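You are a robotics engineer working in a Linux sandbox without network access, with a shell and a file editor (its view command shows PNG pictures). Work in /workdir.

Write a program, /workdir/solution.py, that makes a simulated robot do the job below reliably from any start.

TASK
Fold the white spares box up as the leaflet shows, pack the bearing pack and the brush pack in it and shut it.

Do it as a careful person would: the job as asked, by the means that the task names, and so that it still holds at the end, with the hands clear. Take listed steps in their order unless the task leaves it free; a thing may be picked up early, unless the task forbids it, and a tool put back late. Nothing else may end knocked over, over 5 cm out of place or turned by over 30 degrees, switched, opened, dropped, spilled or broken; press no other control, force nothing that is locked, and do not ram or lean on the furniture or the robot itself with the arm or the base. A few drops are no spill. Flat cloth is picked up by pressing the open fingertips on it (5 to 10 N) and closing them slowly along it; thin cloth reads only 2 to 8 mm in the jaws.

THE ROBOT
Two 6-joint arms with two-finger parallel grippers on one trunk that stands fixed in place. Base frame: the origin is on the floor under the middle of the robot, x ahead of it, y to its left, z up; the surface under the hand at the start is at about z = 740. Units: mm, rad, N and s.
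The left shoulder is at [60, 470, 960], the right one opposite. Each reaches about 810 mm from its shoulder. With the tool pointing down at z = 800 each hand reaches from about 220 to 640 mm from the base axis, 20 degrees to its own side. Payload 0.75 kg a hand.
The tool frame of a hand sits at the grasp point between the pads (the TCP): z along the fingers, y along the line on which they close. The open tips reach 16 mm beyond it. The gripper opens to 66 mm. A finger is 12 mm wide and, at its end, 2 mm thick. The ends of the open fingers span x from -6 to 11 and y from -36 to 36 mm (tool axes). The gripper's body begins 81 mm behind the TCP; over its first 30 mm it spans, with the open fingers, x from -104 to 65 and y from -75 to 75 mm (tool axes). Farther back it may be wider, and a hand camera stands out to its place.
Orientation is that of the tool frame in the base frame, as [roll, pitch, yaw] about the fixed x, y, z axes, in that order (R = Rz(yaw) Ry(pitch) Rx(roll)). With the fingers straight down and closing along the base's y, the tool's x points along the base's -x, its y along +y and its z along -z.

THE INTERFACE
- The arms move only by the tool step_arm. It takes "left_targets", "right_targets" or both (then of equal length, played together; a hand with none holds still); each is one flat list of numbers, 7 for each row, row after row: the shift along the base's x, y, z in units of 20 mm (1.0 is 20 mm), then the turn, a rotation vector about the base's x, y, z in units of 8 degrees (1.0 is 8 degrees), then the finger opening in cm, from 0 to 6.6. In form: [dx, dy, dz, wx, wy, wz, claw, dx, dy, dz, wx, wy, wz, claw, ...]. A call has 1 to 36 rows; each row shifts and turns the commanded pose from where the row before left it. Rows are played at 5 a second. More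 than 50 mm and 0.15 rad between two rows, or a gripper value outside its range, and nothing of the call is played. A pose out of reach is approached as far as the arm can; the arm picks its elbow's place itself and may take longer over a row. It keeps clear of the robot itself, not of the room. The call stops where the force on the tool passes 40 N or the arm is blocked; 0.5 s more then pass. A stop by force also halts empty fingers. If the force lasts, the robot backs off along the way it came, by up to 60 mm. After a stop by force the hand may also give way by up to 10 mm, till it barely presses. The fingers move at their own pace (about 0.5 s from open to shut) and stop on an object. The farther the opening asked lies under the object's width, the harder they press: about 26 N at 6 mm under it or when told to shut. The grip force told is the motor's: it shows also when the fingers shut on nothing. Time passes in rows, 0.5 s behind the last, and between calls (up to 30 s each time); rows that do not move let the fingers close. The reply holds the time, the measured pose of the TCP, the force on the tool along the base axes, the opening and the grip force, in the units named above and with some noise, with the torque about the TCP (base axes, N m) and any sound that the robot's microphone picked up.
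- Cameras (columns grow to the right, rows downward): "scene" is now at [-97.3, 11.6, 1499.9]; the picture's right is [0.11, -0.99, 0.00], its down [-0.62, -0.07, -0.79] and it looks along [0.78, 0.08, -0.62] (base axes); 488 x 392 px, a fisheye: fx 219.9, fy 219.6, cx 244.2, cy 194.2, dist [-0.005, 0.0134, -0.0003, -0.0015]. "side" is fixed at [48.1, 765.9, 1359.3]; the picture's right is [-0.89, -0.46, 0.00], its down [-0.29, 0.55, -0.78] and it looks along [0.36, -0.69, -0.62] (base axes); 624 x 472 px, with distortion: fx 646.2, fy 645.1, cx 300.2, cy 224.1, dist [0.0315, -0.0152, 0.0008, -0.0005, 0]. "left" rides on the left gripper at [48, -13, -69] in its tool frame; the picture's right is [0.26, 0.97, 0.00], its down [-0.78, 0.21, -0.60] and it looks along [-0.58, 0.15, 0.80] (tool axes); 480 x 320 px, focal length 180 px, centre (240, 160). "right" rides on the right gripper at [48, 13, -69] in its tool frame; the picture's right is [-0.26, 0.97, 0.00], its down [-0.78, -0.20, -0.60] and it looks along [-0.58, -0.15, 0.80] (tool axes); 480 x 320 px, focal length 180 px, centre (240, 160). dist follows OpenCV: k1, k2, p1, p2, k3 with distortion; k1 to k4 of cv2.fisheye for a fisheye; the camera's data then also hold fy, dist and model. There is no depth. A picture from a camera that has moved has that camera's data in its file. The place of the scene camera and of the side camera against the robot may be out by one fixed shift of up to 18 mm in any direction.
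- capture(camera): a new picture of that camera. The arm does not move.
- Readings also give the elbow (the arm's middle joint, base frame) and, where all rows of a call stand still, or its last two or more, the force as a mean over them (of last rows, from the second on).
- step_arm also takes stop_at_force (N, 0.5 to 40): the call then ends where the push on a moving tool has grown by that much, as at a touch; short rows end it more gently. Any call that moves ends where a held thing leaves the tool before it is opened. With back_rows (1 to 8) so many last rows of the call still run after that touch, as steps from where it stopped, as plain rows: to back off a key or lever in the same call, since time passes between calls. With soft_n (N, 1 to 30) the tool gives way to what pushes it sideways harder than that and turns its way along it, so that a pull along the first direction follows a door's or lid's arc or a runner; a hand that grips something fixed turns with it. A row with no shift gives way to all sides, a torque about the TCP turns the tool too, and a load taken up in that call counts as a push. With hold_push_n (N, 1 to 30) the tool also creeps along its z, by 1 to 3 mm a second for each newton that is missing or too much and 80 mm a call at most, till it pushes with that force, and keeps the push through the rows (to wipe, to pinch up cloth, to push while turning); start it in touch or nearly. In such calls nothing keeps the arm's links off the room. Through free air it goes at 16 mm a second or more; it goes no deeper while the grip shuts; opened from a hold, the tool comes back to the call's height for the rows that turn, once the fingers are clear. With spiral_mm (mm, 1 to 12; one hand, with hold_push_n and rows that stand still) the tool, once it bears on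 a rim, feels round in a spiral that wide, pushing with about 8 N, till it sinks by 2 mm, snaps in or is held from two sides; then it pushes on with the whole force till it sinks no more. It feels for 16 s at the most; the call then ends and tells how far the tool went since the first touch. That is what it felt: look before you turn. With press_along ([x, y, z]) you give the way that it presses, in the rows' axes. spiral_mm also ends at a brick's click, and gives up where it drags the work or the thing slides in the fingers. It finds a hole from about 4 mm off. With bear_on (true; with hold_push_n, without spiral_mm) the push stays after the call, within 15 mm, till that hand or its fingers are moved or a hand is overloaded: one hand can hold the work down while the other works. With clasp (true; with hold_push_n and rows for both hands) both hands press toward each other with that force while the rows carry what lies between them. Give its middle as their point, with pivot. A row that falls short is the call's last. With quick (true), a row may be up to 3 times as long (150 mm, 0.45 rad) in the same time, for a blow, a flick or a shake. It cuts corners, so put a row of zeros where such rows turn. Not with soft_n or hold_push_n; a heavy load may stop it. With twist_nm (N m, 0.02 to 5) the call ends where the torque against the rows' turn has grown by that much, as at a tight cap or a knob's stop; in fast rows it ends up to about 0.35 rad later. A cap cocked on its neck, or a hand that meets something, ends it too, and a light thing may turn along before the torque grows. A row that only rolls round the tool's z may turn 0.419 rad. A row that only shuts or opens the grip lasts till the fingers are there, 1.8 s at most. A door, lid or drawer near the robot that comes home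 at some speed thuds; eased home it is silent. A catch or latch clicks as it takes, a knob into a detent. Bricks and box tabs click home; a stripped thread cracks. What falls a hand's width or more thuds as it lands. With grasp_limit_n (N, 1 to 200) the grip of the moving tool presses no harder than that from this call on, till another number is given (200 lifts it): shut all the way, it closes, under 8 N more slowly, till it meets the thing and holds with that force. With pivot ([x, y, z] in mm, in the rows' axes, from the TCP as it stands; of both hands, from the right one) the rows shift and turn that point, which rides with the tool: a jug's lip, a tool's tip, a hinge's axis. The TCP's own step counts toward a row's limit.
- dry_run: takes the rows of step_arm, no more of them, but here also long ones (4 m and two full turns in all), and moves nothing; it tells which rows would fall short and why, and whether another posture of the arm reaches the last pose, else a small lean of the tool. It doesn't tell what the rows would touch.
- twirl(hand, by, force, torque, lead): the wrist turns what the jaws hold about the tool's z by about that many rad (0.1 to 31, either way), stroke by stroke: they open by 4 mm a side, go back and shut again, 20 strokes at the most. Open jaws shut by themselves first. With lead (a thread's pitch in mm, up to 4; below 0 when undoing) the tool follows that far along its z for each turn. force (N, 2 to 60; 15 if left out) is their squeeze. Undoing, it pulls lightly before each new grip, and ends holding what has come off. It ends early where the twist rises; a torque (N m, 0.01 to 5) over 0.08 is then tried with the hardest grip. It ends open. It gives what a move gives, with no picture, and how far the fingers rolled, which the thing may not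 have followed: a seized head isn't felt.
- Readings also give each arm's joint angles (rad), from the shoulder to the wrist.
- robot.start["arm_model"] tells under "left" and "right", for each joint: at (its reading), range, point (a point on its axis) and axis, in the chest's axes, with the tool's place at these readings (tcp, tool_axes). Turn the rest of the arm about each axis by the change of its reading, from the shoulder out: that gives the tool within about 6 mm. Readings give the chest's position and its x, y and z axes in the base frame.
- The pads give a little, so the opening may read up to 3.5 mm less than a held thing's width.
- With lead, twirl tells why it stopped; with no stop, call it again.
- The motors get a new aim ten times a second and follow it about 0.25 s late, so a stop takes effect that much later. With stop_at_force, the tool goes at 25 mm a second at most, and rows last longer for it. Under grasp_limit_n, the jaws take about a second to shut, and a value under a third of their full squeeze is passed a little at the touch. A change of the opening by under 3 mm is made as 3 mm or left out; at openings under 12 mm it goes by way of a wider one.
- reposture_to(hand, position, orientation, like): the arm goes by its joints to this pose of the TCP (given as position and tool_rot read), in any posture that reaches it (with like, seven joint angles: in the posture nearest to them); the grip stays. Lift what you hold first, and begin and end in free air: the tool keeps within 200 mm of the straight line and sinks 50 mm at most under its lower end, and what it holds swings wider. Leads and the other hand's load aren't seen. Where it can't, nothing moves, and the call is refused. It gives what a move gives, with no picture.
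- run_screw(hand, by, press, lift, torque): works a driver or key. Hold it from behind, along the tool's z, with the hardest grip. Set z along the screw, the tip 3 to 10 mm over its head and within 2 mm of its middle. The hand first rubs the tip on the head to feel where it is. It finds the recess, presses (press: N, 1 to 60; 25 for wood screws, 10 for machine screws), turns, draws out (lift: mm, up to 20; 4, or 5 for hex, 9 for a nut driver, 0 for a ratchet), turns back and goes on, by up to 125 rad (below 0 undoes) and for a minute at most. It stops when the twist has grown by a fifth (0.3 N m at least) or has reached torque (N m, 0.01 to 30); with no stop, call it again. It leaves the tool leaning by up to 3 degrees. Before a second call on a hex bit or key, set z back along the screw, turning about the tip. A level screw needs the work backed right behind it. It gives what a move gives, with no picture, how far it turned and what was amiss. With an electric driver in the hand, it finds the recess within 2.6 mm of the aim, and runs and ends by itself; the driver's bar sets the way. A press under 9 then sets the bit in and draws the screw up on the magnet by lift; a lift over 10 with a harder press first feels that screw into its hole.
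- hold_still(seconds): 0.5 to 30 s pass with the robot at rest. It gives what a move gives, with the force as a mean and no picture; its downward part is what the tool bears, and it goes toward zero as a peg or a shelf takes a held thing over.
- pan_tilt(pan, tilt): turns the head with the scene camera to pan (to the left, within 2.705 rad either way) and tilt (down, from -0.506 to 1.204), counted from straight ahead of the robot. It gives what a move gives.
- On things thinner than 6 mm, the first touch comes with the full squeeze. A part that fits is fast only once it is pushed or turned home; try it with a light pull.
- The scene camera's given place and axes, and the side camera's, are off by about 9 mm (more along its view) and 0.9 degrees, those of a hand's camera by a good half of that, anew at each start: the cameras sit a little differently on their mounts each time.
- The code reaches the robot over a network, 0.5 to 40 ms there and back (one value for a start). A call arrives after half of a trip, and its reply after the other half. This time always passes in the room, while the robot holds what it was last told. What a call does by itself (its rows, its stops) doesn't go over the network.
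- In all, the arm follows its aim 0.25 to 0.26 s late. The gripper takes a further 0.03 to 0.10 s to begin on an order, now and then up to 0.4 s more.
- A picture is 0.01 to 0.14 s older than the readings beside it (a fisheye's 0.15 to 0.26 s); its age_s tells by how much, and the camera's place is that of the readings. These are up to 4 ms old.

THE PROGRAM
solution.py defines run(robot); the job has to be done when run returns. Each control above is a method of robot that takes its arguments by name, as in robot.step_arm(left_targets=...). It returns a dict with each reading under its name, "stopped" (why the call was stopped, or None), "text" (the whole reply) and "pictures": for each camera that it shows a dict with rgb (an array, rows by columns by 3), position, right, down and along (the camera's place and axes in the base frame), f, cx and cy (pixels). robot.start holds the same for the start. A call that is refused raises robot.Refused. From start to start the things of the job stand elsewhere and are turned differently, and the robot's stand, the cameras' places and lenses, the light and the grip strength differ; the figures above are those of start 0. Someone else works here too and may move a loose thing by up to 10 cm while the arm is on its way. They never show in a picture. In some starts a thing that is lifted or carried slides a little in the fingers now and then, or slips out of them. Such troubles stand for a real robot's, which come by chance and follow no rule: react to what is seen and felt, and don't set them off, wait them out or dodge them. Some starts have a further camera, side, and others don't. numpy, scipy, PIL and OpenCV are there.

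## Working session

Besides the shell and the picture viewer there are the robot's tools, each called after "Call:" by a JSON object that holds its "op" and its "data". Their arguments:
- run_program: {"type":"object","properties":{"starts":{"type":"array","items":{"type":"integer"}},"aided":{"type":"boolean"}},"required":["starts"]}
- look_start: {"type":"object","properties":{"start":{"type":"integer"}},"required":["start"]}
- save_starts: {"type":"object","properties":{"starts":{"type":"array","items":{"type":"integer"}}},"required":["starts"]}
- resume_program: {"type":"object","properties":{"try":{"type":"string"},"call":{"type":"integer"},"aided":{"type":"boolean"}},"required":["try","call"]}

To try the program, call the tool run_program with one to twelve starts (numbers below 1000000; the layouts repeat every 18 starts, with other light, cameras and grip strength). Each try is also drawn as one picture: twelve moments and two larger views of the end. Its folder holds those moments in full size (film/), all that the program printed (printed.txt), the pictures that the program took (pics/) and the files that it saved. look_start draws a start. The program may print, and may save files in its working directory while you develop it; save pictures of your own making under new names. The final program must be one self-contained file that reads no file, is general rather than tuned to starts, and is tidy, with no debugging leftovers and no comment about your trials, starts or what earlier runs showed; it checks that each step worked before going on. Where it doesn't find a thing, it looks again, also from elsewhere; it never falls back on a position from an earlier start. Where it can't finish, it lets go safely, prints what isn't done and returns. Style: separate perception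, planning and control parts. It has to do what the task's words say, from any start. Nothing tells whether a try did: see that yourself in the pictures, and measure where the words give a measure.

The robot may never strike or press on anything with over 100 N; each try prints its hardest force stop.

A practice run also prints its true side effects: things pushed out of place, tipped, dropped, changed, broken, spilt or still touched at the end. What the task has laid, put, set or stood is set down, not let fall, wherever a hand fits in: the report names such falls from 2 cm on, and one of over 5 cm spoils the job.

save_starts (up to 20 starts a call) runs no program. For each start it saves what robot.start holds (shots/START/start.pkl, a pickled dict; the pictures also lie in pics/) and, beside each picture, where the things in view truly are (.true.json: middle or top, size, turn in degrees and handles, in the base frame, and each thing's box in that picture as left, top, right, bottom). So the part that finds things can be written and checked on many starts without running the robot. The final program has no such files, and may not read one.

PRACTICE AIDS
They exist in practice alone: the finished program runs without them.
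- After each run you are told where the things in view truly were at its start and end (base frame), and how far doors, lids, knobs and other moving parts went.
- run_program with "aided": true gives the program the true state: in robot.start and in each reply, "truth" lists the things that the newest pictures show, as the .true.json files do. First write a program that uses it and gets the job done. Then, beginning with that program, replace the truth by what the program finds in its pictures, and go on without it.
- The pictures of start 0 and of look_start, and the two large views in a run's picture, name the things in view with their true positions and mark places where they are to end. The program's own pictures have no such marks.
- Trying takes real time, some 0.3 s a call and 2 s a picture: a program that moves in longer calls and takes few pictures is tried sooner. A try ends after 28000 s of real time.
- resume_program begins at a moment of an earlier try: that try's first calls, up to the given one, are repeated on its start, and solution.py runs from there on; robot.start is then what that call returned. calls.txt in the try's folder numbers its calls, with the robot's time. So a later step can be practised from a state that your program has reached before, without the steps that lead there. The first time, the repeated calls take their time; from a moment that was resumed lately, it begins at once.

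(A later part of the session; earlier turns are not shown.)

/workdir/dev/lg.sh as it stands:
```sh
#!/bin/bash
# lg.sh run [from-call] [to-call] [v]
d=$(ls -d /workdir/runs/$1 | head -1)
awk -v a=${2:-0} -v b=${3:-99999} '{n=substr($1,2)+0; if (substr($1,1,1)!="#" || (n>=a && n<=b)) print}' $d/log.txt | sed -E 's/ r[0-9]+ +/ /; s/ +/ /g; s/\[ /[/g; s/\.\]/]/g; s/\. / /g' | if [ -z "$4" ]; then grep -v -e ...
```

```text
truly, at the end (base frame, mm): white spares box middle [380.0, -27.0, 741.0], turned 0.0 degrees; bearing pack middle [380.0, -48.0, 751.0], turned 1.0 degrees; white spares box inside top [380.0, -26.0, 743.0], turned 0.0 degrees; brush pack middle [382.0, 9.0, 751.0], turned 0.0 degrees; white spares box wall top middle [379.0, -106.0, 797.0], turned to 88.1 degrees (shut 90.0, open 0.0); white spares box left front ear middle [327.0, -105.0, 769.0], turned to 89.6 degrees (shut 90.0, open 0.0); white spares box front wall middle [379.0, -109.0, 769.0], turned to 89.5 degrees (shut 90.0, open 0.0); white spares box inner wall middle [379.0, -102.0, 770.0], turned to 91.1 degrees (shut 90.0, open 0.0); white spares box lid flap middle [379.0, -97.0, 768.0], turned to 85.5 degrees (shut 90.0, open 0.0); white spares box right front ear middle [431.0, -106.0, 769.0], turned to 89.6 degrees (shut 90.0, open 0.0); white spares box left back ear middle [328.0, 52.0, 769.0], turned to 89.5 degrees (shut 90.0, open 0.0); white spares box back wall middle [380.0, 55.0, 769.0], turned to 87.9 degrees (shut 90.0, open 0.0); white spares box left side middle [298.0, -27.0, 769.0], turned to 89.6 degrees (shut 90.0, open 0.0); white spares box right back ear middle [433.0, 51.0, 769.0], turned to 89.6 degrees (shut 90.0, open 0.0); white spares box left lid wing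 middle [304.0, -22.0, 772.0], turned to 92.8 degrees (shut 90.0, open 0.0); white spares box lid middle [380.0, -20.0, 794.0], turned to 94.3 degrees (shut 90.0, open 0.0)
truly, parts that move: white spares box left side turns from 90 (shut) to 0 (open) degrees: -0 at the start, -0 to 140.5 on the way, 89.6 at the end; white spares box left front ear turns from 90 (shut) to 0 (open) degrees: -0 at the start, -12.6 to 149.6 on the way, 89.6 at the end; white spares box left back ear turns from 90 (shut) to 0 (open) degrees: 0 at the start, -12.6 to 150.4 on the way, 89.5 at the end; white spares box front wall turns from 90 (shut) to 0 (open) degrees: -0 at the start, -0.2 to 90.5 on the way, 89.5 at the end; white spares box back wall turns from 90 (shut) to 0 (open) degrees: -0 at the start, -2.1 to 90.5 on the way, 87.9 at the end; white spares box wall top turns from 90 (shut) to 0 (open) degrees: -0 at the start, -0 to 89.9 on the way, 88.1 at the end; white spares box inner wall turns from 90 (shut) to 0 (open) degrees: -0 at the start, -0 to 128.9 on the way, 91.1 at the end; white spares box right side turns from 90 (shut) to 0 (open) degrees: -0 at the start, -0 to 139.8 on the way, 89.7 at the end

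start 22: the program ran to its end; ended at 1233 s after 615 calls; force stops 0; side effects: none; picture: runs/048_start22/film.png
truly, at the start (base frame, mm): white spares box middle [362.0, 61.0, 741.0], turned 32.0 degrees; bearing pack middle [280.0, -173.0, 748.0], turned 13.0 degrees; white spares box inside top [361.0, 62.0, 743.0], turned 32.0 degrees; brush pack middle [492.0, -196.0, 748.0], turned 31.0 degrees; white spares box left front ear middle [327.0, -88.0, 741.0], turned to -0.0 degrees (shut 90.0, open 0.0); white spares box inner wall middle [453.0, -83.0, 741.0], turned to -0.0 degrees (shut 90.0, open 0.0); white spares box wall top middle [437.0, -58.0, 741.0], turned to -0.0 degrees (shut 90.0, open 0.0); white spares box front wall middle [421.0, -32.0, 741.0], turned to -0.0 degrees (shut 90.0, open 0.0); white spares box left side middle [270.0, 3.0, 741.0], turned to -0.0 degrees (shut 90.0, open 0.0); white spares box left back ear middle [213.0, 94.0, 741.0], turned to 0.0 degrees (shut 90.0, open 0.0); white spares box back wall middle [304.0, 153.0, 741.0], turned to -0.0 degrees (shut 90.0, open 0.0); white spares box left lid wing middle [164.0, 192.0, 741.0], turned to 0.0 degrees (shut 90.0, open 0.0); white spares box lid middle [248.0, 241.0, 741.0], turned to -0.0 degrees (shut 90.0, open 0.0); white spares box right side middle [455.0, 119.0, 741.0], turned to -0.0 degrees (shut 90.0, open 0.0); white spares box right back ear middle [397.0, 210.0, 741.0], turned to 0.0 degrees (shut 90.0, open 0.0); white spares box right front ear middle [512.0, 28.0, 741.0], turned to -0.0 degrees (shut 90.0, open 0.0)
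truly, at the end (base frame, mm): white spares box middle [384.0, -26.0, 741.0], turned 0.0 degrees; bearing pack middle [384.0, -48.0, 751.0], turned 1.0 degrees; white spares box inside top [384.0, -25.0, 743.0], turned 0.0 degrees; brush pack middle [383.0, 9.0, 751.0], turned 0.0 degrees; white spares box wall top middle [384.0, -105.0, 797.0], turned to 88.2 degrees (shut 90.0, open 0.0); white spares box left front ear middle [332.0, -105.0, 769.0], turned to 89.6 degrees (shut 90.0, open 0.0); white spares box front wall middle [384.0, -108.0, 769.0], turned to 89.5 degrees (shut 90.0, open 0.0); white spares box inner wall middle [384.0, -101.0, 770.0], turned to 91.0 degrees (shut 90.0, open 0.0); white spares box lid flap middle [384.0, -97.0, 768.0], turned to 85.8 degrees (shut 90.0, open 0.0); white spares box right front ear middle [437.0, -105.0, 769.0], turned to 89.6 degrees (shut 90.0, open 0.0); white spares box left back ear middle [332.0, 52.0, 769.0], turned to 89.5 degrees (shut 90.0, open 0.0); white spares box back wall middle [384.0, 56.0, 769.0], turned to 88.2 degrees (shut 90.0, open 0.0); white spares box left side middle [303.0, -26.0, 769.0], turned to 89.6 degrees (shut 90.0, open 0.0); white spares box lid middle [384.0, -20.0, 794.0], turned to 94.0 degrees (shut 90.0, open 0.0); white spares box left lid wing middle [309.0, -22.0, 772.0], turned to 94.0 degrees (shut 90.0, open 0.0); white spares box right back ear middle [437.0, 52.0, 769.0], turned to 89.9 degrees (shut 90.0, open 0.0)
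truly, parts that move: white spares box left front ear turns from 90 (shut) to 0 (open) degrees: -0 at the start, -13.6 to 149.6 on the way, 89.6 at the end; white spares box inner wall turns from 90 (shut) to 0 (open) degrees: -0 at the start, -0 to 129.5 on the way, 91 at the end; white spares box wall top turns from 90 (shut) to 0 (open) degrees: -0 at the start, -0 to 90.1 on the way, 88.2 at the end; white spares box front wall turns from 90 (shut) to 0 (open) degrees: -0 at the start, -0.2 to 90.5 on the way, 89.5 at the end; white spares box left side turns from 90 (shut) to 0 (open) degrees: -0 at the start, -0 to 141.3 on the way, 89.6 at the end; white spares box left back ear turns from 90 (shut) to 0 (open) degrees: 0 at the start, -13.6 to 150.9 on the way, 89.5 at the end; white spares box back wall turns from 90 (shut) to 0 (open) degrees: -0 at the start, -1.7 to 90.5 on the way, 88.2 at the end; white spares box left lid wing turns from 90 (shut) to 0 (open) degrees: 0 at the start, 0 to 158.4 on the way, 94 at the end

start 23: the program ran to its end; ended at 1178 s after 584 calls; force stops 0; side effects: none; picture: runs/048_start23/film.png
truly, at the start (base frame, mm): white spares box middle [464.0, 157.0, 741.0], turned 9.0 degrees; bearing pack middle [294.0, -107.0, 748.0], turned -16.0 degrees; white spares box inside top [463.0, 158.0, 743.0], turned 9.0 degrees; brush pack middle [549.0, -115.0, 748.0], turned -26.0 degrees; white spares box back wall middle [446.0, 265.0, 741.0], turned to -0.0 degrees (shut 90.0, open 0.0); white spares box lid middle [429.0, 367.0, 741.0], turned to 0.0 degrees (shut 90.0, open 0.0); white spares box right back ear middle [554.0, 281.0, 741.0], turned to 0.0 degrees (shut 90.0, open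 0.0); white spares box left back ear middle [339.0, 245.0, 741.0], turned to 0.0 degrees (shut 90.0, open 0.0); white spares box right lid wing middle [525.0, 387.0, 741.0], turned to 0.0 degrees (shut 90.0, open 0.0); white spares box left lid wing middle [331.0, 354.0, 741.0], turned to 0.0 degrees (shut 90.0, open 0.0); white spares box right side middle [571.0, 175.0, 741.0], turned to 0.0 degrees (shut 90.0, open 0.0); white spares box left side middle [356.0, 139.0, 741.0], turned to 0.0 degrees (shut 90.0, open 0.0); leaflet middle [699.0, 200.0, 873.0], turned -86.0 degrees; white spares box lid flap middle [412.0, 465.0, 741.0], turned to -0.0 degrees (shut 90.0, open 0.0); white spares box front wall middle [482.0, 49.0, 741.0], turned to -0.0 degrees (shut 90.0, open 0.0); white spares box right front ear middle [589.0, 69.0, 741.0], turned to -0.0 degrees (shut 90.0, open 0.0)
truly, at the end (base frame, mm): white spares box middle [388.0, -31.0, 741.0], turned 0.0 degrees; bearing pack middle [388.0, -52.0, 751.0], turned 1.0 degrees; white spares box inside top [388.0, -29.0, 743.0], turned 0.0 degrees; brush pack middle [385.0, 5.0, 751.0], turned 0.0 degrees; white spares box wall top middle [388.0, -110.0, 797.0], turned to 89.5 degrees (shut 90.0, open 0.0); white spares box left front ear middle [336.0, -109.0, 769.0], turned to 89.6 degrees (shut 90.0, open 0.0); white spares box front wall middle [388.0, -113.0, 769.0], turned to 89.5 degrees (shut 90.0, open 0.0); white spares box inner wall middle [388.0, -106.0, 769.0], turned to 89.7 degrees (shut 90.0, open 0.0); white spares box lid flap middle [388.0, -101.0, 769.0], turned to 86.1 degrees (shut 90.0, open 0.0); white spares box right front ear middle [440.0, -110.0, 769.0], turned to 89.6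 degrees (shut 90.0, open 0.0); white spares box left back ear middle [336.0, 48.0, 769.0], turned to 89.5 degrees (shut 90.0, open 0.0); white spares box back wall middle [389.0, 52.0, 769.0], turned to 87.8 degrees (shut 90.0, open 0.0); white spares box left side middle [307.0, -31.0, 769.0], turned to 89.6 degrees (shut 90.0, open 0.0); white spares box left lid wing middle [313.0, -26.0, 773.0], turned to 95.3 degrees (shut 90.0, open 0.0); white spares box lid middle [388.0, -24.0, 794.0], turned to 93.8 degrees (shut 90.0, open 0.0); white spares box right back ear middle [441.0, 47.0, 769.0], turned to 89.6 degrees (shut 90.0, open 0.0)
truly, parts that move: white spares box back wall turns from 90 (shut) to 0 (open) degrees: -0 at the start, -0.9 to 90.5 on the way, 87.8 at the end; white spares box lid turns from 90 (shut) to 0 (open) degrees: 0 at the start, -0.3 to 93.8 on the way, 93.8 at the end; white spares box right back ear turns from 90 (shut) to 0 (open) degrees: 0 at the start, -9.4 to 154.9 on the way, 89.6 at the end; white spares box left back ear turns from 90 (shut) to 0 (open) degrees: 0 at the start, -15 to 151.3 on the way, 89.5 at the end; white spares box right lid wing turns from 90 (shut) to 0 (open) degrees: 0 at the start, 0 to 161.7 on the way, 95.1 at the end; white spares box left lid wing turns from 90 (shut) to 0 (open) degrees: 0 at the start, 0 to 160.5 on the way, 95.3 at the end; white spares box right side turns from 90 (shut) to 0 (open) degrees: 0 at the start, 0 to 139.3 on the way, 89.6 at the end; white spares box left side turns from 90 (shut) to 0 (open) degrees: 0 at the start, 0 to 141.7 on the way, 89.6 at the end

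start 24: the program ran to its end; ended at 26 s after 13 calls; force stops 0; side effects: none; picture: runs/048_start24/film.png
truly, at the start (base frame, mm): white spares box middle [321.0, 182.0, 741.0], turned 12.0 degrees; bearing pack middle [273.0, -161.0, 748.0], turned 5.0 degrees; white spares box inside top [321.0, 183.0, 743.0], turned 12.0 degrees; brush pack middle [328.0, -88.0, 748.0], turned 12.0 degrees; white spares box front wall middle [344.0, 75.0, 741.0], turned to -0.0 degrees (shut 90.0, open 0.0); white spares box inner wall middle [357.0, 15.0, 741.0], turned to -0.0 degrees (shut 90.0, open 0.0); white spares box left side middle [214.0, 158.0, 741.0], turned to -0.0 degrees (shut 90.0, open 0.0); white spares box wall top middle [351.0, 45.0, 741.0], turned to -0.0 degrees (shut 90.0, open 0.0); white spares box right side middle [428.0, 205.0, 741.0], turned to -0.0 degrees (shut 90.0, open 0.0); white spares box left front ear middle [237.0, 53.0, 741.0], turned to -0.0 degrees (shut 90.0, open 0.0); white spares box back wall middle [298.0, 288.0, 741.0], turned to -0.0 degrees (shut 90.0, open 0.0); white spares box right front ear middle [450.0, 99.0, 741.0], turned to -0.0 degrees (shut 90.0, open 0.0); white spares box left back ear middle [192.0, 264.0, 741.0], turned to 0.0 degrees (shut 90.0, open 0.0); white spares box right back ear middle [405.0, 310.0, 741.0], turned to 0.0 degrees (shut 90.0, open 0.0); white spares box lid middle [276.0, 390.0, 741.0], turned to -0.0 degrees (shut 90.0, open 0.0); white spares box left lid wing middle [179.0, 372.0, 741.0], turned to 0.0 degrees (shut 90.0, open 0.0)
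truly, at the end (base frame, mm): white spares box middle [321.0, 182.0, 741.0], turned 12.0 degrees; bearing pack middle [273.0, -161.0, 748.0], turned 5.0 degrees; white spares box inside top [321.0, 183.0, 743.0], turned 12.0 degrees; brush pack middle [328.0, -88.0, 748.0], turned 12.0 degrees; white spares box lid middle [276.0, 390.0, 741.0], turned to -0.0 degrees (shut 90.0, open 0.0); white spares box right lid wing middle [371.0, 414.0, 741.0], turned to 0.0 degrees (shut 90.0, open 0.0); white spares box lid flap middle [255.0, 487.0, 741.0], turned to 0.0 degrees (shut 90.0, open 0.0); white spares box back wall middle [298.0, 288.0, 741.0], turned to -0.0 degrees (shut 90.0, open 0.0); white spares box left lid wing middle [179.0, 372.0, 741.0], turned to 0.0 degrees (shut 90.0, open 0.0); white spares box right back ear middle [405.0, 310.0, 741.0], turned to 0.0 degrees (shut 90.0, open 0.0); white spares box left back ear middle [192.0, 264.0, 741.0], turned to 0.0 degrees (shut 90.0, open 0.0); white spares box right side middle [428.0, 205.0, 741.0], turned to -0.0 degrees (shut 90.0, open 0.0); white spares box left side middle [214.0, 158.0, 741.0], turned to -0.0 degrees (shut 90.0, open 0.0); white spares box front wall middle [344.0, 75.0, 741.0], turned to -0.0 degrees (shut 90.0, open 0.0); white spares box right front ear middle [450.0, 99.0, 741.0], turned to -0.0 degrees (shut 90.0, open 0.0); white spares box left front ear middle [237.0, 53.0, 741.0], turned to -0.0 degrees (shut 90.0, open 0.0)
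truly, parts that move: white spares box front wall turns from 90 (shut) to 0 (open) degrees: -0 at the start, -0 to -0 on the way, -0 at the end; white spares box inner wall turns from 90 (shut) to 0 (open) degrees: -0 at the start, -0 to -0 on the way, -0 at the end; white spares box left side turns from 90 (shut) to 0 (open) degrees: -0 at the start, -0 to -0 on the way, -0 at the end; white spares box wall top turns from 90 (shut) to 0 (open) degrees: -0 at the start, -0 to -0 on the way, -0 at the end; white spares box right side turns from 90 (shut) to 0 (open) degrees: -0 at the start, -0 to -0 on the way, -0 at the end; white spares box left front ear turns from 90 (shut) to 0 (open) degrees: -0 at the start, -0 to -0 on the way, -0 at the end; white spares box back wall turns from 90 (shut) to 0 (open) degrees: -0 at the start, -0 to -0 on the way, -0 at the end; white spares box right front ear turns from 90 (shut) to 0 (open) degrees: -0 at the start, -0 to -0 on the way, -0 at the end
Not done: finding the box, laying the packs aside, folding the box, packing the bearing pack, packing the brush pack, shutting the box (a move was stopped).

start 28: the program ran to its end; ended at 1212 s after 606 calls; force stops 0; side effects: none; picture: runs/048_start28/film.png
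truly, at the start (base frame, mm): white spares box middle [417.0, 134.0, 741.0], turned -23.0 degrees; bearing pack middle [373.0, -210.0, 748.0], turned -40.0 degrees; white spares box inside top [417.0, 136.0, 743.0], turned -23.0 degrees; brush pack middle [493.0, -236.0, 748.0], turned 5.0 degrees; white spares box inner wall middle [350.0, -23.0, 741.0], turned to -0.0 degrees (shut 90.0, open 0.0); white spares box wall top middle [362.0, 5.0, 741.0], turned to -0.0 degrees (shut 90.0, open 0.0); white spares box right front ear middle [475.0, -8.0, 741.0], turned to -0.0 degrees (shut 90.0, open 0.0); white spares box left side middle [316.0, 177.0, 741.0], turned to -0.0 degrees (shut 90.0, open 0.0); white spares box left front ear middle [274.0, 78.0, 741.0], turned to -0.0 degrees (shut 90.0, open 0.0); white spares box front wall middle [374.0, 33.0, 741.0], turned to -0.0 degrees (shut 90.0, open 0.0); white spares box left back ear middle [358.0, 276.0, 741.0], turned to 0.0 degrees (shut 90.0, open 0.0); white spares box back wall middle [459.0, 235.0, 741.0], turned to -0.0 degrees (shut 90.0, open 0.0); white spares box right side middle [517.0, 91.0, 741.0], turned to -0.0 degrees (shut 90.0, open 0.0); white spares box right back ear middle [559.0, 191.0, 741.0], turned to 0.0 degrees (shut 90.0, open 0.0); white spares box left lid wing middle [411.0, 372.0, 741.0], turned to 0.0 degrees (shut 90.0, open 0.0); white spares box lid middle [500.0, 330.0, 741.0], turned to 0.0 degrees (shut 90.0, open 0.0)
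truly, at the end (base frame, mm): white spares box middle [383.0, -36.0, 741.0], turned 1.0 degrees; bearing pack middle [384.0, -57.0, 751.0], turned 2.0 degrees; white spares box inside top [383.0, -35.0, 743.0], turned 1.0 degrees; brush pack middle [379.0, 1.0, 751.0], turned 1.0 degrees; white spares box wall top middle [384.0, -115.0, 797.0], turned to 89.6 degrees (shut 90.0, open 0.0); white spares box left front ear middle [331.0, -115.0, 769.0], turned to 89.6 degrees (shut 90.0, open 0.0); white spares box front wall middle [384.0, -118.0, 769.0], turned to 89.5 degrees (shut 90.0, open 0.0); white spares box inner wall middle [384.0, -111.0, 769.0], turned to 89.7 degrees (shut 90.0, open 0.0); white spares box lid flap middle [384.0, -106.0, 767.0], turned to 85.4 degrees (shut 90.0, open 0.0); white spares box right front ear middle [436.0, -114.0, 769.0], turned to 89.6 degrees (shut 90.0, open 0.0); white spares box left back ear middle [329.0, 41.0, 769.0], turned to 89.5 degrees (shut 90.0, open 0.0); white spares box left side middle [301.0, -37.0, 769.0], turned to 89.7 degrees (shut 90.0, open 0.0); white spares box back wall middle [382.0, 46.0, 769.0], turned to 87.8 degrees (shut 90.0, open 0.0); white spares box lid middle [383.0, -29.0, 793.0], turned to 94.4 degrees (shut 90.0, open 0.0); white spares box left lid wing middle [306.0, -33.0, 772.0], turned to 92.3 degrees (shut 90.0, open 0.0); white spares box right back ear middle [434.0, 43.0, 769.0], turned to 89.5 degrees (shut 90.0, open 0.0)
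truly, parts that move: white spares box inner wall turns from 90 (shut) to 0 (open) degrees: -0 at the start, -0 to 128.2 on the way, 89.7 at the end; white spares box wall top turns from 90 (shut) to 0 (open) degrees: -0 at the start, -0 to 91.4 on the way, 89.6 at the end; white spares box right front ear turns from 90 (shut) to 0 (open) degrees: -0 at the start, -19.4 to 150.5 on the way, 89.6 at the end; white spares box left side turns from 90 (shut) to 0 (open) degrees: -0 at the start, -0 to 143.5 on the way, 89.7 at the end; white spares box left front ear turns from 90 (shut) to 0 (open) degrees: -0 at the start, -20.2 to 148.9 on the way, 89.6 at the end; white spares box front wall turns from 90 (shut) to 0 (open) degrees: -0 at the start, -0.2 to 90.5 on the way, 89.5 at the end; white spares box left back ear turns from 90 (shut) to 0 (open) degrees: 0 at the start, -20.2 to 153.1 on the way, 89.5 at the end; white spares box back wall turns from 90 (shut) to 0 (open) degrees: -0 at the start, -1.6 to 90.5 on the way, 87.8 at the end

start 31: the program ran to its end; ended at 1348 s after 664 calls; force stops 0; side effects: none; picture: runs/048_start31/film.png
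truly, at the start (base frame, mm): white spares box middle [391.0, 78.0, 741.0], turned -28.0 degrees; bearing pack middle [336.0, -176.0, 748.0], turned 31.0 degrees; white spares box inside top [392.0, 79.0, 743.0], turned -28.0 degrees; brush pack middle [547.0, -171.0, 748.0], turned 20.0 degrees; white spares box left side middle [295.0, 130.0, 741.0], turned to -0.0 degrees (shut 90.0, open 0.0); white spares box left back ear middle [346.0, 224.0, 741.0], turned to 0.0 degrees (shut 90.0, open 0.0); white spares box inner wall middle [310.0, -72.0, 742.0], turned to 0.0 degrees (shut 90.0, open 0.0); white spares box wall top middle [325.0, -46.0, 742.0], turned to 0.0 degrees (shut 90.0, open 0.0); white spares box back wall middle [443.0, 174.0, 741.0], turned to 0.0 degrees (shut 90.0, open 0.0); white spares box left front ear middle [244.0, 35.0, 742.0], turned to -0.0 degrees (shut 90.0, open 0.0); white spares box front wall middle [339.0, -18.0, 742.0], turned to 0.0 degrees (shut 90.0, open 0.0); white spares box right front ear middle [436.0, -69.0, 742.0], turned to 0.0 degrees (shut 90.0, open 0.0); white spares box left lid wing middle [408.0, 315.0, 741.0], turned to 0.0 degrees (shut 90.0, open 0.0); white spares box right side middle [487.0, 26.0, 741.0], turned to 0.0 degrees (shut 90.0, open 0.0); white spares box lid middle [492.0, 266.0, 741.0], turned to 0.0 degrees (shut 90.0, open 0.0); white spares box right back ear middle [538.0, 121.0, 741.0], turned to 0.0 degrees (shut 90.0, open 0.0)
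truly, at the end (base frame, mm): white spares box middle [387.0, -41.0, 741.0], turned 2.0 degrees; bearing pack middle [389.0, -67.0, 751.0], turned 5.0 degrees; white spares box inside top [387.0, -39.0, 743.0], turned 2.0 degrees; brush pack middle [390.0, -5.0, 751.0], turned 1.0 degrees; white spares box wall top middle [389.0, -119.0, 797.0], turned to 83.2 degrees (shut 90.0, open 0.0); white spares box left front ear middle [337.0, -121.0, 769.0], turned to 89.6 degrees (shut 90.0, open 0.0); white spares box front wall middle [389.0, -123.0, 769.0], turned to 89.5 degrees (shut 90.0, open 0.0); white spares box inner wall middle [389.0, -116.0, 770.0], turned to 96.0 degrees (shut 90.0, open 0.0); white spares box lid flap middle [389.0, -111.0, 769.0], turned to 85.9 degrees (shut 90.0, open 0.0); white spares box right front ear middle [442.0, -118.0, 769.0], turned to 89.6 degrees (shut 90.0, open 0.0); white spares box left side middle [305.0, -43.0, 769.0], turned to 89.6 degrees (shut 90.0, open 0.0); white spares box left lid wing middle [310.0, -39.0, 773.0], turned to 90.3 degrees (shut 90.0, open 0.0); white spares box lid middle [387.0, -34.0, 794.0], turned to 93.9 degrees (shut 90.0, open 0.0); white spares box left back ear middle [332.0, 36.0, 769.0], turned to 89.5 degrees (shut 90.0, open 0.0); white spares box back wall middle [385.0, 42.0, 769.0], turned to 87.8 degrees (shut 90.0, open 0.0); white spares box right back ear middle [437.0, 39.0, 769.0], turned to 89.5 degrees (shut 90.0, open 0.0)
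truly, parts that move: white spares box left side turns from 90 (shut) to 0 (open) degrees: -0 at the start, -0 to 142.8 on the way, 89.6 at the end; white spares box left back ear turns from 90 (shut) to 0 (open) degrees: 0 at the start, -18.2 to 152.9 on the way, 89.5 at the end; white spares box inner wall turns from 90 (shut) to 0 (open) degrees: 0 at the start, 0 to 124.6 on the way, 96 at the end; white spares box wall top turns from 90 (shut) to 0 (open) degrees: 0 at the start, -0.1 to 83.8 on the way, 83.2 at the end; white spares box back wall turns from 90 (shut) to 0 (open) degrees: 0 at the start, -1.3 to 90.5 on the way, 87.8 at the end; white spares box left front ear turns from 90 (shut) to 0 (open) degrees: -0 at the start, -18.2 to 149.7 on the way, 89.6 at the end; white spares box front wall turns from 90 (shut) to 0 (open) degrees: 0 at the start, -0.2 to 90.6 on the way, 89.5 at the end; white spares box right front ear turns from 90 (shut) to 0 (open) degrees: 0 at the start, -9.9 to 149.6 on the way, 89.6 at the end

start 33: the program ran to its end; ended at 1373 s after 674 calls; force stops 0; side effects: none; picture: runs/048_start33/film.png
truly, at the start (base frame, mm): white spares box middle [443.0, 40.0, 741.0], turned -16.0 degrees; bearing pack middle [360.0, -247.0, 748.0], turned -7.0 degrees; white spares box inside top [443.0, 42.0, 743.0], turned -16.0 degrees; brush pack middle [476.0, -201.0, 748.0], turned 30.0 degrees; white spares box left side middle [338.0, 71.0, 741.0], turned to -0.0 degrees (shut 90.0, open 0.0); white spares box left back ear middle [368.0, 174.0, 741.0], turned to 0.0 degrees (shut 90.0, open 0.0); white spares box inner wall middle [395.0, -124.0, 741.0], turned to -0.0 degrees (shut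 90.0, open 0.0); white spares box back wall middle [473.0, 145.0, 741.0], turned to -0.0 degrees (shut 90.0, open 0.0); white spares box wall top middle [404.0, -94.0, 741.0], turned to -0.0 degrees (shut 90.0, open 0.0); white spares box left front ear middle [308.0, -33.0, 741.0], turned to -0.0 degrees (shut 90.0, open 0.0); white spares box right front ear middle [518.0, -93.0, 741.0], turned to -0.0 degrees (shut 90.0, open 0.0); white spares box left lid wing middle [409.0, 276.0, 741.0], turned to 0.0 degrees (shut 90.0, open 0.0); white spares box front wall middle [412.0, -65.0, 741.0], turned to -0.0 degrees (shut 90.0, open 0.0); white spares box lid middle [502.0, 245.0, 741.0], turned to 0.0 degrees (shut 90.0, open 0.0); white spares box right side middle [548.0, 10.0, 741.0], turned to -0.0 degrees (shut 90.0, open 0.0); white spares box right back ear middle [577.0, 113.0, 741.0], turned to 0.0 degrees (shut 90.0, open 0.0)
truly, at the end (base frame, mm): white spares box middle [392.0, -178.0, 741.0], turned -1.0 degrees; bearing pack middle [391.0, -216.0, 751.0], turned 4.0 degrees; white spares box inside top [392.0, -176.0, 743.0], turned -1.0 degrees; brush pack middle [391.0, -142.0, 751.0], turned -3.0 degrees; white spares box wall top middle [390.0, -256.0, 797.0], turned to 88.3 degrees (shut 90.0, open 0.0); white spares box left front ear middle [337.0, -255.0, 769.0], turned to 89.6 degrees (shut 90.0, open 0.0); white spares box front wall middle [390.0, -260.0, 769.0], turned to 89.5 degrees (shut 90.0, open 0.0); white spares box inner wall middle [390.0, -252.0, 770.0], turned to 90.9 degrees (shut 90.0, open 0.0); white spares box right front ear middle [442.0, -258.0, 769.0], turned to 89.6 degrees (shut 90.0, open 0.0); white spares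 box left side middle [310.0, -176.0, 769.0], turned to 89.7 degrees (shut 90.0, open 0.0); white spares box right side middle [474.0, -180.0, 769.0], turned to 89.1 degrees (shut 90.0, open 0.0); white spares box lid flap middle [398.0, 53.0, 899.0], turned to 69.0 degrees (shut 90.0, open 0.0); white spares box left back ear middle [342.0, -99.0, 769.0], turned to 90.9 degrees (shut 90.0, open 0.0); white spares box right back ear middle [446.0, -102.0, 769.0], turned to 91.6 degrees (shut 90.0, open 0.0); white spares box back wall middle [394.0, -75.0, 759.0], turned to 40.0 degrees (shut 90.0, open 0.0); white spares box left lid wing middle [321.0, -6.0, 845.0], turned to 94.6 degrees (shut 90.0, open 0.0)
truly, parts that move: white spares box left side turns from 90 (shut) to 0 (open) degrees: -0 at the start, -0 to 142.5 on the way, 89.7 at the end; white spares box left back ear turns from 90 (shut) to 0 (open) degrees: 0 at the start, -16.7 to 153.8 on the way, 90.9 at the end; white spares box inner wall turns from 90 (shut) to 0 (open) degrees: -0 at the start, -0.1 to 125.1 on the way, 90.9 at the end; white spares box back wall turns from 90 (shut) to 0 (open) degrees: -0 at the start, -1.7 to 90.5 on the way, 40 at the end; white spares box wall top turns from 90 (shut) to 0 (open) degrees: -0 at the start, -0.1 to 90.6 on the way, 88.3 at the end; white spares box left front ear turns from 90 (shut) to 0 (open) degrees: -0 at the start, -16.8 to 149.4 on the way, 89.6 at the end; white spares box right front ear turns from 90 (shut) to 0 (open) degrees: -0 at the start, -15.1 to 149.3 on the way, 89.6 at the end; white spares box left lid wing turns from 90 (shut) to 0 (open) degrees: 0 at the start, 0 to 159.3 on the way, 94.6 at the end

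start 35: the program ran to its end; ended at 1292 s after 654 calls; force stops 0; side effects: none; picture: runs/048_start35/film.png
truly, at the start (base frame, mm): white spares box middle [420.0, 94.0, 741.0], turned -4.0 degrees; bearing pack middle [381.0, -154.0, 748.0], turned -23.0 degrees; white spares box inside top [420.0, 96.0, 743.0], turned -4.0 degrees; brush pack middle [567.0, -208.0, 748.0], turned -25.0 degrees; white spares box inner wall middle [409.0, -76.0, 741.0], turned to -0.0 degrees (shut 90.0, open 0.0); white spares box wall top middle [411.0, -46.0, 741.0], turned to -0.0 degrees (shut 90.0, open 0.0); white spares box front wall middle [413.0, -15.0, 741.0], turned to -0.0 degrees (shut 90.0, open 0.0); white spares box left front ear middle [305.0, -6.0, 741.0], turned to -0.0 degrees (shut 90.0, open 0.0); white spares box left side middle [311.0, 101.0, 741.0], turned to -0.0 degrees (shut 90.0, open 0.0); white spares box left back ear middle [318.0, 208.0, 741.0], turned to 0.0 degrees (shut 90.0, open 0.0); white spares box right front ear middle [522.0, -20.0, 741.0], turned to -0.0 degrees (shut 90.0, open 0.0); white spares box back wall middle [427.0, 203.0, 741.0], turned to -0.0 degrees (shut 90.0, open 0.0); white spares box left lid wing middle [335.0, 316.0, 741.0], turned to 0.0 degrees (shut 90.0, open 0.0); white spares box lid middle [433.0, 307.0, 741.0], turned to 0.0 degrees (shut 90.0, open 0.0); white spares box right side middle [529.0, 88.0, 741.0], turned to -0.0 degrees (shut 90.0, open 0.0); white spares box right back ear middle [535.0, 195.0, 741.0], turned to 0.0 degrees (shut 90.0, open 0.0)
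truly, at the end (base frame, mm): white spares box middle [380.0, -24.0, 741.0], turned 0.0 degrees; bearing pack middle [380.0, -47.0, 751.0], turned 1.0 degrees; white spares box inside top [380.0, -23.0, 743.0], turned 0.0 degrees; brush pack middle [380.0, 12.0, 751.0], turned 0.0 degrees; white spares box lid flap middle [381.0, 219.0, 892.0], turned to 59.5 degrees (shut 90.0, open 0.0); white spares box left lid wing middle [305.0, 151.0, 841.0], turned to 94.5 degrees (shut 90.0, open 0.0); white spares box lid middle [381.0, 161.0, 822.0], turned to -0.3 degrees (shut 90.0, open 0.0); white spares box right lid wing middle [457.0, 151.0, 841.0], turned to 92.4 degrees (shut 90.0, open 0.0); white spares box wall top middle [380.0, -103.0, 796.0], turned to 92.1 degrees (shut 90.0, open 0.0); white spares box left front ear middle [328.0, -103.0, 769.0], turned to 89.6 degrees (shut 90.0, open 0.0); white spares box front wall middle [380.0, -106.0, 769.0], turned to 89.5 degrees (shut 90.0, open 0.0); white spares box inner wall middle [380.0, -99.0, 769.0], turned to 87.1 degrees (shut 90.0, open 0.0); white spares box right front ear middle [433.0, -103.0, 769.0], turned to 89.6 degrees (shut 90.0, open 0.0); white spares box back wall middle [381.0, 79.0, 759.0], turned to 38.0 degrees (shut 90.0, open 0.0); white spares box left back ear middle [328.0, 55.0, 769.0], turned to 88.4 degrees (shut 90.0, open 0.0); white spares box left side middle [299.0, -24.0, 769.0], turned to 89.7 degrees (shut 90.0, open 0.0)
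truly, parts that move: white spares box inner wall turns from 90 (shut) to 0 (open) degrees: -0 at the start, -0 to 124.7 on the way, 87.1 at the end; white spares box wall top turns from 90 (shut) to 0 (open) degrees: -0 at the start, -0 to 94 on the way, 92.1 at the end; white spares box front wall turns from 90 (shut) to 0 (open) degrees: -0 at the start, -0.2 to 90.5 on the way, 89.5 at the end; white spares box left front ear turns from 90 (shut) to 0 (open) degrees: -0 at the start, -23.8 to 149.3 on the way, 89.6 at the end; white spares box left side turns from 90 (shut) to 0 (open) degrees: -0 at the start, -0 to 144.8 on the way, 89.7 at the end; white spares box left back ear turns from 90 (shut) to 0 (open) degrees: 0 at the start, -23.8 to 151.3 on the way, 88.4 at the end; white spares box right front ear turns from 90 (shut) to 0 (open) degrees: -0 at the start, -17 to 149.3 on the way, 89.6 at the end; white spares box back wall turns from 90 (shut) to 0 (open) degrees: -0 at the start, -1.5 to 90.5 on the way, 38 at the end
Not done: packing the brush pack, shutting the box (the brush pack doesn't get into the box: it didn't stay).
```

```bash
cd /workdir; dev/lg.sh 048_start24 0 20 v | cut -c1-260; echo; dev/lg.sh 048_start33 560 999 v | grep -v " fit " | sed -E 's/ (L|R|LF|RF|LB|RB|F|T|I)=[-0-9/]+//g; s/TOUCH //' | awk '/CHECKPOINT shut/{p=1} p' | cut -c1-170
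```

```text
#1 t2 free l tip[299.6 399.1 984.4] lag[-0.4 -0.9 0.4] F[4 -1 3] w66.0 r tip[301.4 -397.2 982.8] lag[1.4 2.8 -1.2] F[3 1 1] w66.0 | 
#3 t4 >> find_blank cpu0.4 (325.9,190.5,740.0,12.0) err [4.9 8.9 0 -0.2] 
#4 t6 free l tip[-16 -33.1 251 ] lag[3.6 2.1 -4.6] F[-3 5 -2] w66.0 | 
#5 t6 fit 102 14
#5 t6 >> sight_blank left True cpu0.2 (325.9,190.5,740.0,12.0) err [4.9 8.9 0 -0.2] 
#6 t9 free l tip[-110.6 169.7 167.4] lag[-1.4 -0.5 2.5] F[2 -3 1] w66.0 | 
#7 t9 fit 92 41
#7 t9 >> sight_blank left False cpu0.1 (325.2,184.8,740.6,11.8) err [4.2 3.2 0.6 -0.4] 
#8 t14 free l tip[-57.6 -146.2 104.7] lag[-1.3 0.2 -1.5] F[-1 5 2] w66.0 | 
#9 t14 fit 52 12
#9 t14 >> sight_blank left False cpu0.1 (325.2,184.8,740.6,11.8) err [4.2 3.2 0.6 -0.4] 
#10 t19 !! left hand out of reach, approached as far as the arm can: row 23 (row 23: the arm would meet the robot's body; short by 2.0 mm and 0.07 rad)
#10 t19 free l tip[-26 318.3 107.7] lag[0 0 0] F[3 2 -2] w66.0 | STOPPED
#10 t19 FAIL in sight_blank left False : a move was stopped
#10 t19 FAIL in calibrate_arms : a move was stopped
#10 t19 -- let_go 
#11 t20 TOUCH l tip[-26 318.3 107.9] lag[-0.1 0 0.2] F[4 2 -3] w66.0 | 
#12 t22 free l tip[-42.2 341.6 205.4] lag[-2.2 -2 1.8] F[1 -1 -3] w66.0 | 
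#13 t26 free l tip[19.4 222.3 240.6] lag[-0.2 0.9 -3.1] F[-3 2 -1] w66.0 | 
#13 t26 >> end (325.9,179.3,740.4,11.7) err [4.9 -2.3 0.4 -0.5] 

#638 t1268 CHECKPOINT shut call 638
#638 t1268 -- work 
#640 t1278 free r tip[-98.6 -369.5 242.6] lag[0.2 -2.5 0.7] F[4 1 2] w64.1 | 
#641 t1282 free l tip[-3.4 326.5 182.2] lag[-3.4 1.4 -4 ] F[-2 0 1] w0.0 | 
#642 t1284 free l tip[3.3 310 88.1] lag[3.3 0 1.8] F[-3 0 3] w0.0 | 
#643 t1285 free l tip[-0.1 256.3 86.6] lag[-0.1 1.3 0.4] F[-3 1 3] w0.0 | 
#644 t1290 l tip[0.6 68.1 185.6] lag[0.6 -0.1 -0.1] F[-3 4 1] w0.0 | B=90 LW=95 D=8 K=63 RW=92 
#645 t1293 free r tip[0.3 -129.7 128.8] lag[0.3 0.3 -1.2] F[-3 -2 1] w0.0 | 
#646 t1296 l tip[3 -8.6 146.2] lag[3 -1.6 1.7] F[-1 1 2] w0.0 | B=90 LW=95 D=9 K=63 RW=92 
#647 t1298 l tip[2.2 -27.2 122.2] lag[2.2 -0.7 3 ] F[-3 5 1] w0.0 | B=90 LW=95 D=8 K=63 RW=92 
#648 t1299 free r tip[0.2 -92.3 123.9] lag[0.2 -0 -0.7] F[-3 -3 2] w0.0 | 
#649 t1302 r tip[1.3 -64.9 93.5] lag[1.3 0.3 0.8] F[-3 -2 2] w0.0 | B=90 LW=95 D=8 K=63 RW=92 
#650 t1303 l tip[2.6 -33.2 111.2] lag[2.6 -0.9 3 ] F[-2 6 2] w0.0 r tip[1.2 -57.3 79.3] lag[1.2 0.7 1.3] F[-3 -3 2] w0.0 | B=90 LW=95 D=7 K=63 RW=92 
#651 t1304 l tip[2.5 -36.9 100.7] lag[2.5 -0.7 2.2] F[-4 7 1] w0.0 r tip[0.4 -54.4 68.8] lag[0.4 0.6 0.8] F[-3 -2 2] w0.0 | B=90 LW=95 D=6 K=63 RW=92 
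#652 t1304 l tip[1.7 -38.6 95.2] lag[1.7 -0.5 2.6] F[-5 6 1] w0.0 r tip[-0 -49.9 67.7] lag[-0 0.1 0.7] F[-4 -2 2] w0.0 | B=90 LW=95 D=6 K=63 RW=92 
#653 t1305 l tip[1.4 -40.9 85 ] lag[1.4 -0.2 2.5] F[-3 6 2] w0.0 r tip[-1.8 -58.1 66.4] lag[-1.8 -0.1 0.4] F[4 3 -3] w0.0 | B=90 LW=95 D=6 K=63 RW=92 
#654 t1307 free r tip[-1.3 -129.4 100.5] lag[-1.3 0.6 0.5] F[4 1 -3] w0.0 | 
#655 t1310 free r tip[-99.4 -366.7 243.4] lag[-0.7 0.2 1.5] F[3 2 0] w0.0 | 
#656 t1312 l tip[1.1 -45.7 65.6] lag[1.1 -2.3 5 ] F[-3 6 7] w0.0 | B=76 LW=95 D=2 K=85 RW=92 
#658 t1322 free l tip[-1.2 -44.2 150.8] lag[-1.2 -0.8 -0.9] F[0 1 -3] w0.0 | 
#659 t1327 free l tip[-9.8 32.4 266.5] lag[1.4 -0.5 2.9] F[0 0 -3] w65.9 | 
#662 t1338 free l tip[-117.4 417 242.7] lag[-0.4 0.5 0.8] F[4 -2 2] w65.9 | 
#664 t1348 free r tip[-14.7 -46.9 264.8] lag[-0.4 -1.3 -0.2] F[-4 -6 -2] w65.9 | 
#667 t1360 free r tip[-90.3 -382.4 242 ] lag[0.7 0.8 0.1] F[4 1 2] w65.9 | 
#669 t1362 free r tip[-92.7 -87.5 197.2] lag[0.3 -1.4 0 ] F[3 3 1] w65.9 | 
#671 t1365 free r tip[-79.1 -219.6 239.5] lag[1.5 1.2 -2.4] F[-3 -1 -2] w65.9 | 
#672 t1369 free l tip[-77 110.2 218 ] lag[-1.4 -1.2 -1 ] F[-3 6 -1] w65.9 | 
#673 t1369 >> look cpu3.8 (387.6,-181.4,742.1,-1.9) err [-4.3 -3.7 2.1 -0.5] B=92/40 D=85/1 K=88/69 LW=94/95 RW=92/92
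#674 t1373 free l tip[-105.6 577.5 242.3] lag[0.8 -0.8 0.4] F[4 -1 0] w65.9 | 
#674 t1373 >> end (387.6,-181.4,742.1,-1.9) err [-4.2 -3.6 2.1 -0.5] B=92/40 D=85/1 K=88/69 LW=94/95 RW=92/92
```

```bash
cd /workdir && dev/lg.sh 048_start35 500 999 | grep -v " fit " | sed -E 's/ (L|R|LF|RF|LB|RB|F|T|I|LW|RW|K)=[-0-9/]+//g; s/TOUCH //' | awk '/CHECKPOINT pack brush/{p=1} p' | cut -c1-170 | head -14
```

```text
#542 t1079 CHECKPOINT pack brush pack call 542
#544 t1080 >> is_packed brush pack cpu0.1 (384.3,-28.3,740.5,-0.3) err [3.9 -4.7 0.5 0 ] B=40/40 D=-1/-0
#547 t1090 -- carry_pack brush pack 75.0
#560 t1113 >> look cpu0.2 (384.4,-29.2,740.5,-0.2) err [4.1 -4.6 0.5 0.1] B=39/38 D=-3/-0
#562 t1115 >> is_packed brush pack cpu0.1 (384.4,-29.2,740.5,-0.2) err [4.1 -4.6 0.5 0.1] B=39/38 D=-3/-0
#565 t1125 -- carry_pack brush pack 75.0
#578 t1146 >> look cpu0.3 (384.5,-29.5,740.5,-0.1) err [4.1 -5.1 0.5 0.2] B=39/38 D=-3/-0
#580 t1148 >> is_packed brush pack cpu0.1 (384.5,-29.5,740.5,-0.1) err [4.1 -5.1 0.5 0.2] B=39/38 D=-3/-0
#583 t1158 -- carry_pack brush pack 75.0
#596 t1180 >> look cpu0.3 (384.7,-29.4,740.5,-0.2) err [4.4 -5 0.5 0.2] B=40/38 D=-4/-0
#598 t1182 >> is_packed brush pack cpu0.1 (384.7,-29.4,740.5,-0.2) err [4.4 -5 0.5 0.2] B=40/38 D=-4/-0
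#601 t1192 -- carry_pack brush pack 75.0
#614 t1214 >> look cpu0.3 (384.7,-29.5,740.5,-0.2) err [4.4 -5.1 0.5 0.1] B=40/38 D=-4/-0
#616 t1215 >> is_packed brush pack cpu0.1 (384.7,-29.5,740.5,-0.2) err [4.4 -5.1 0.5 0.1] B=40/38 D=-4/-0
```

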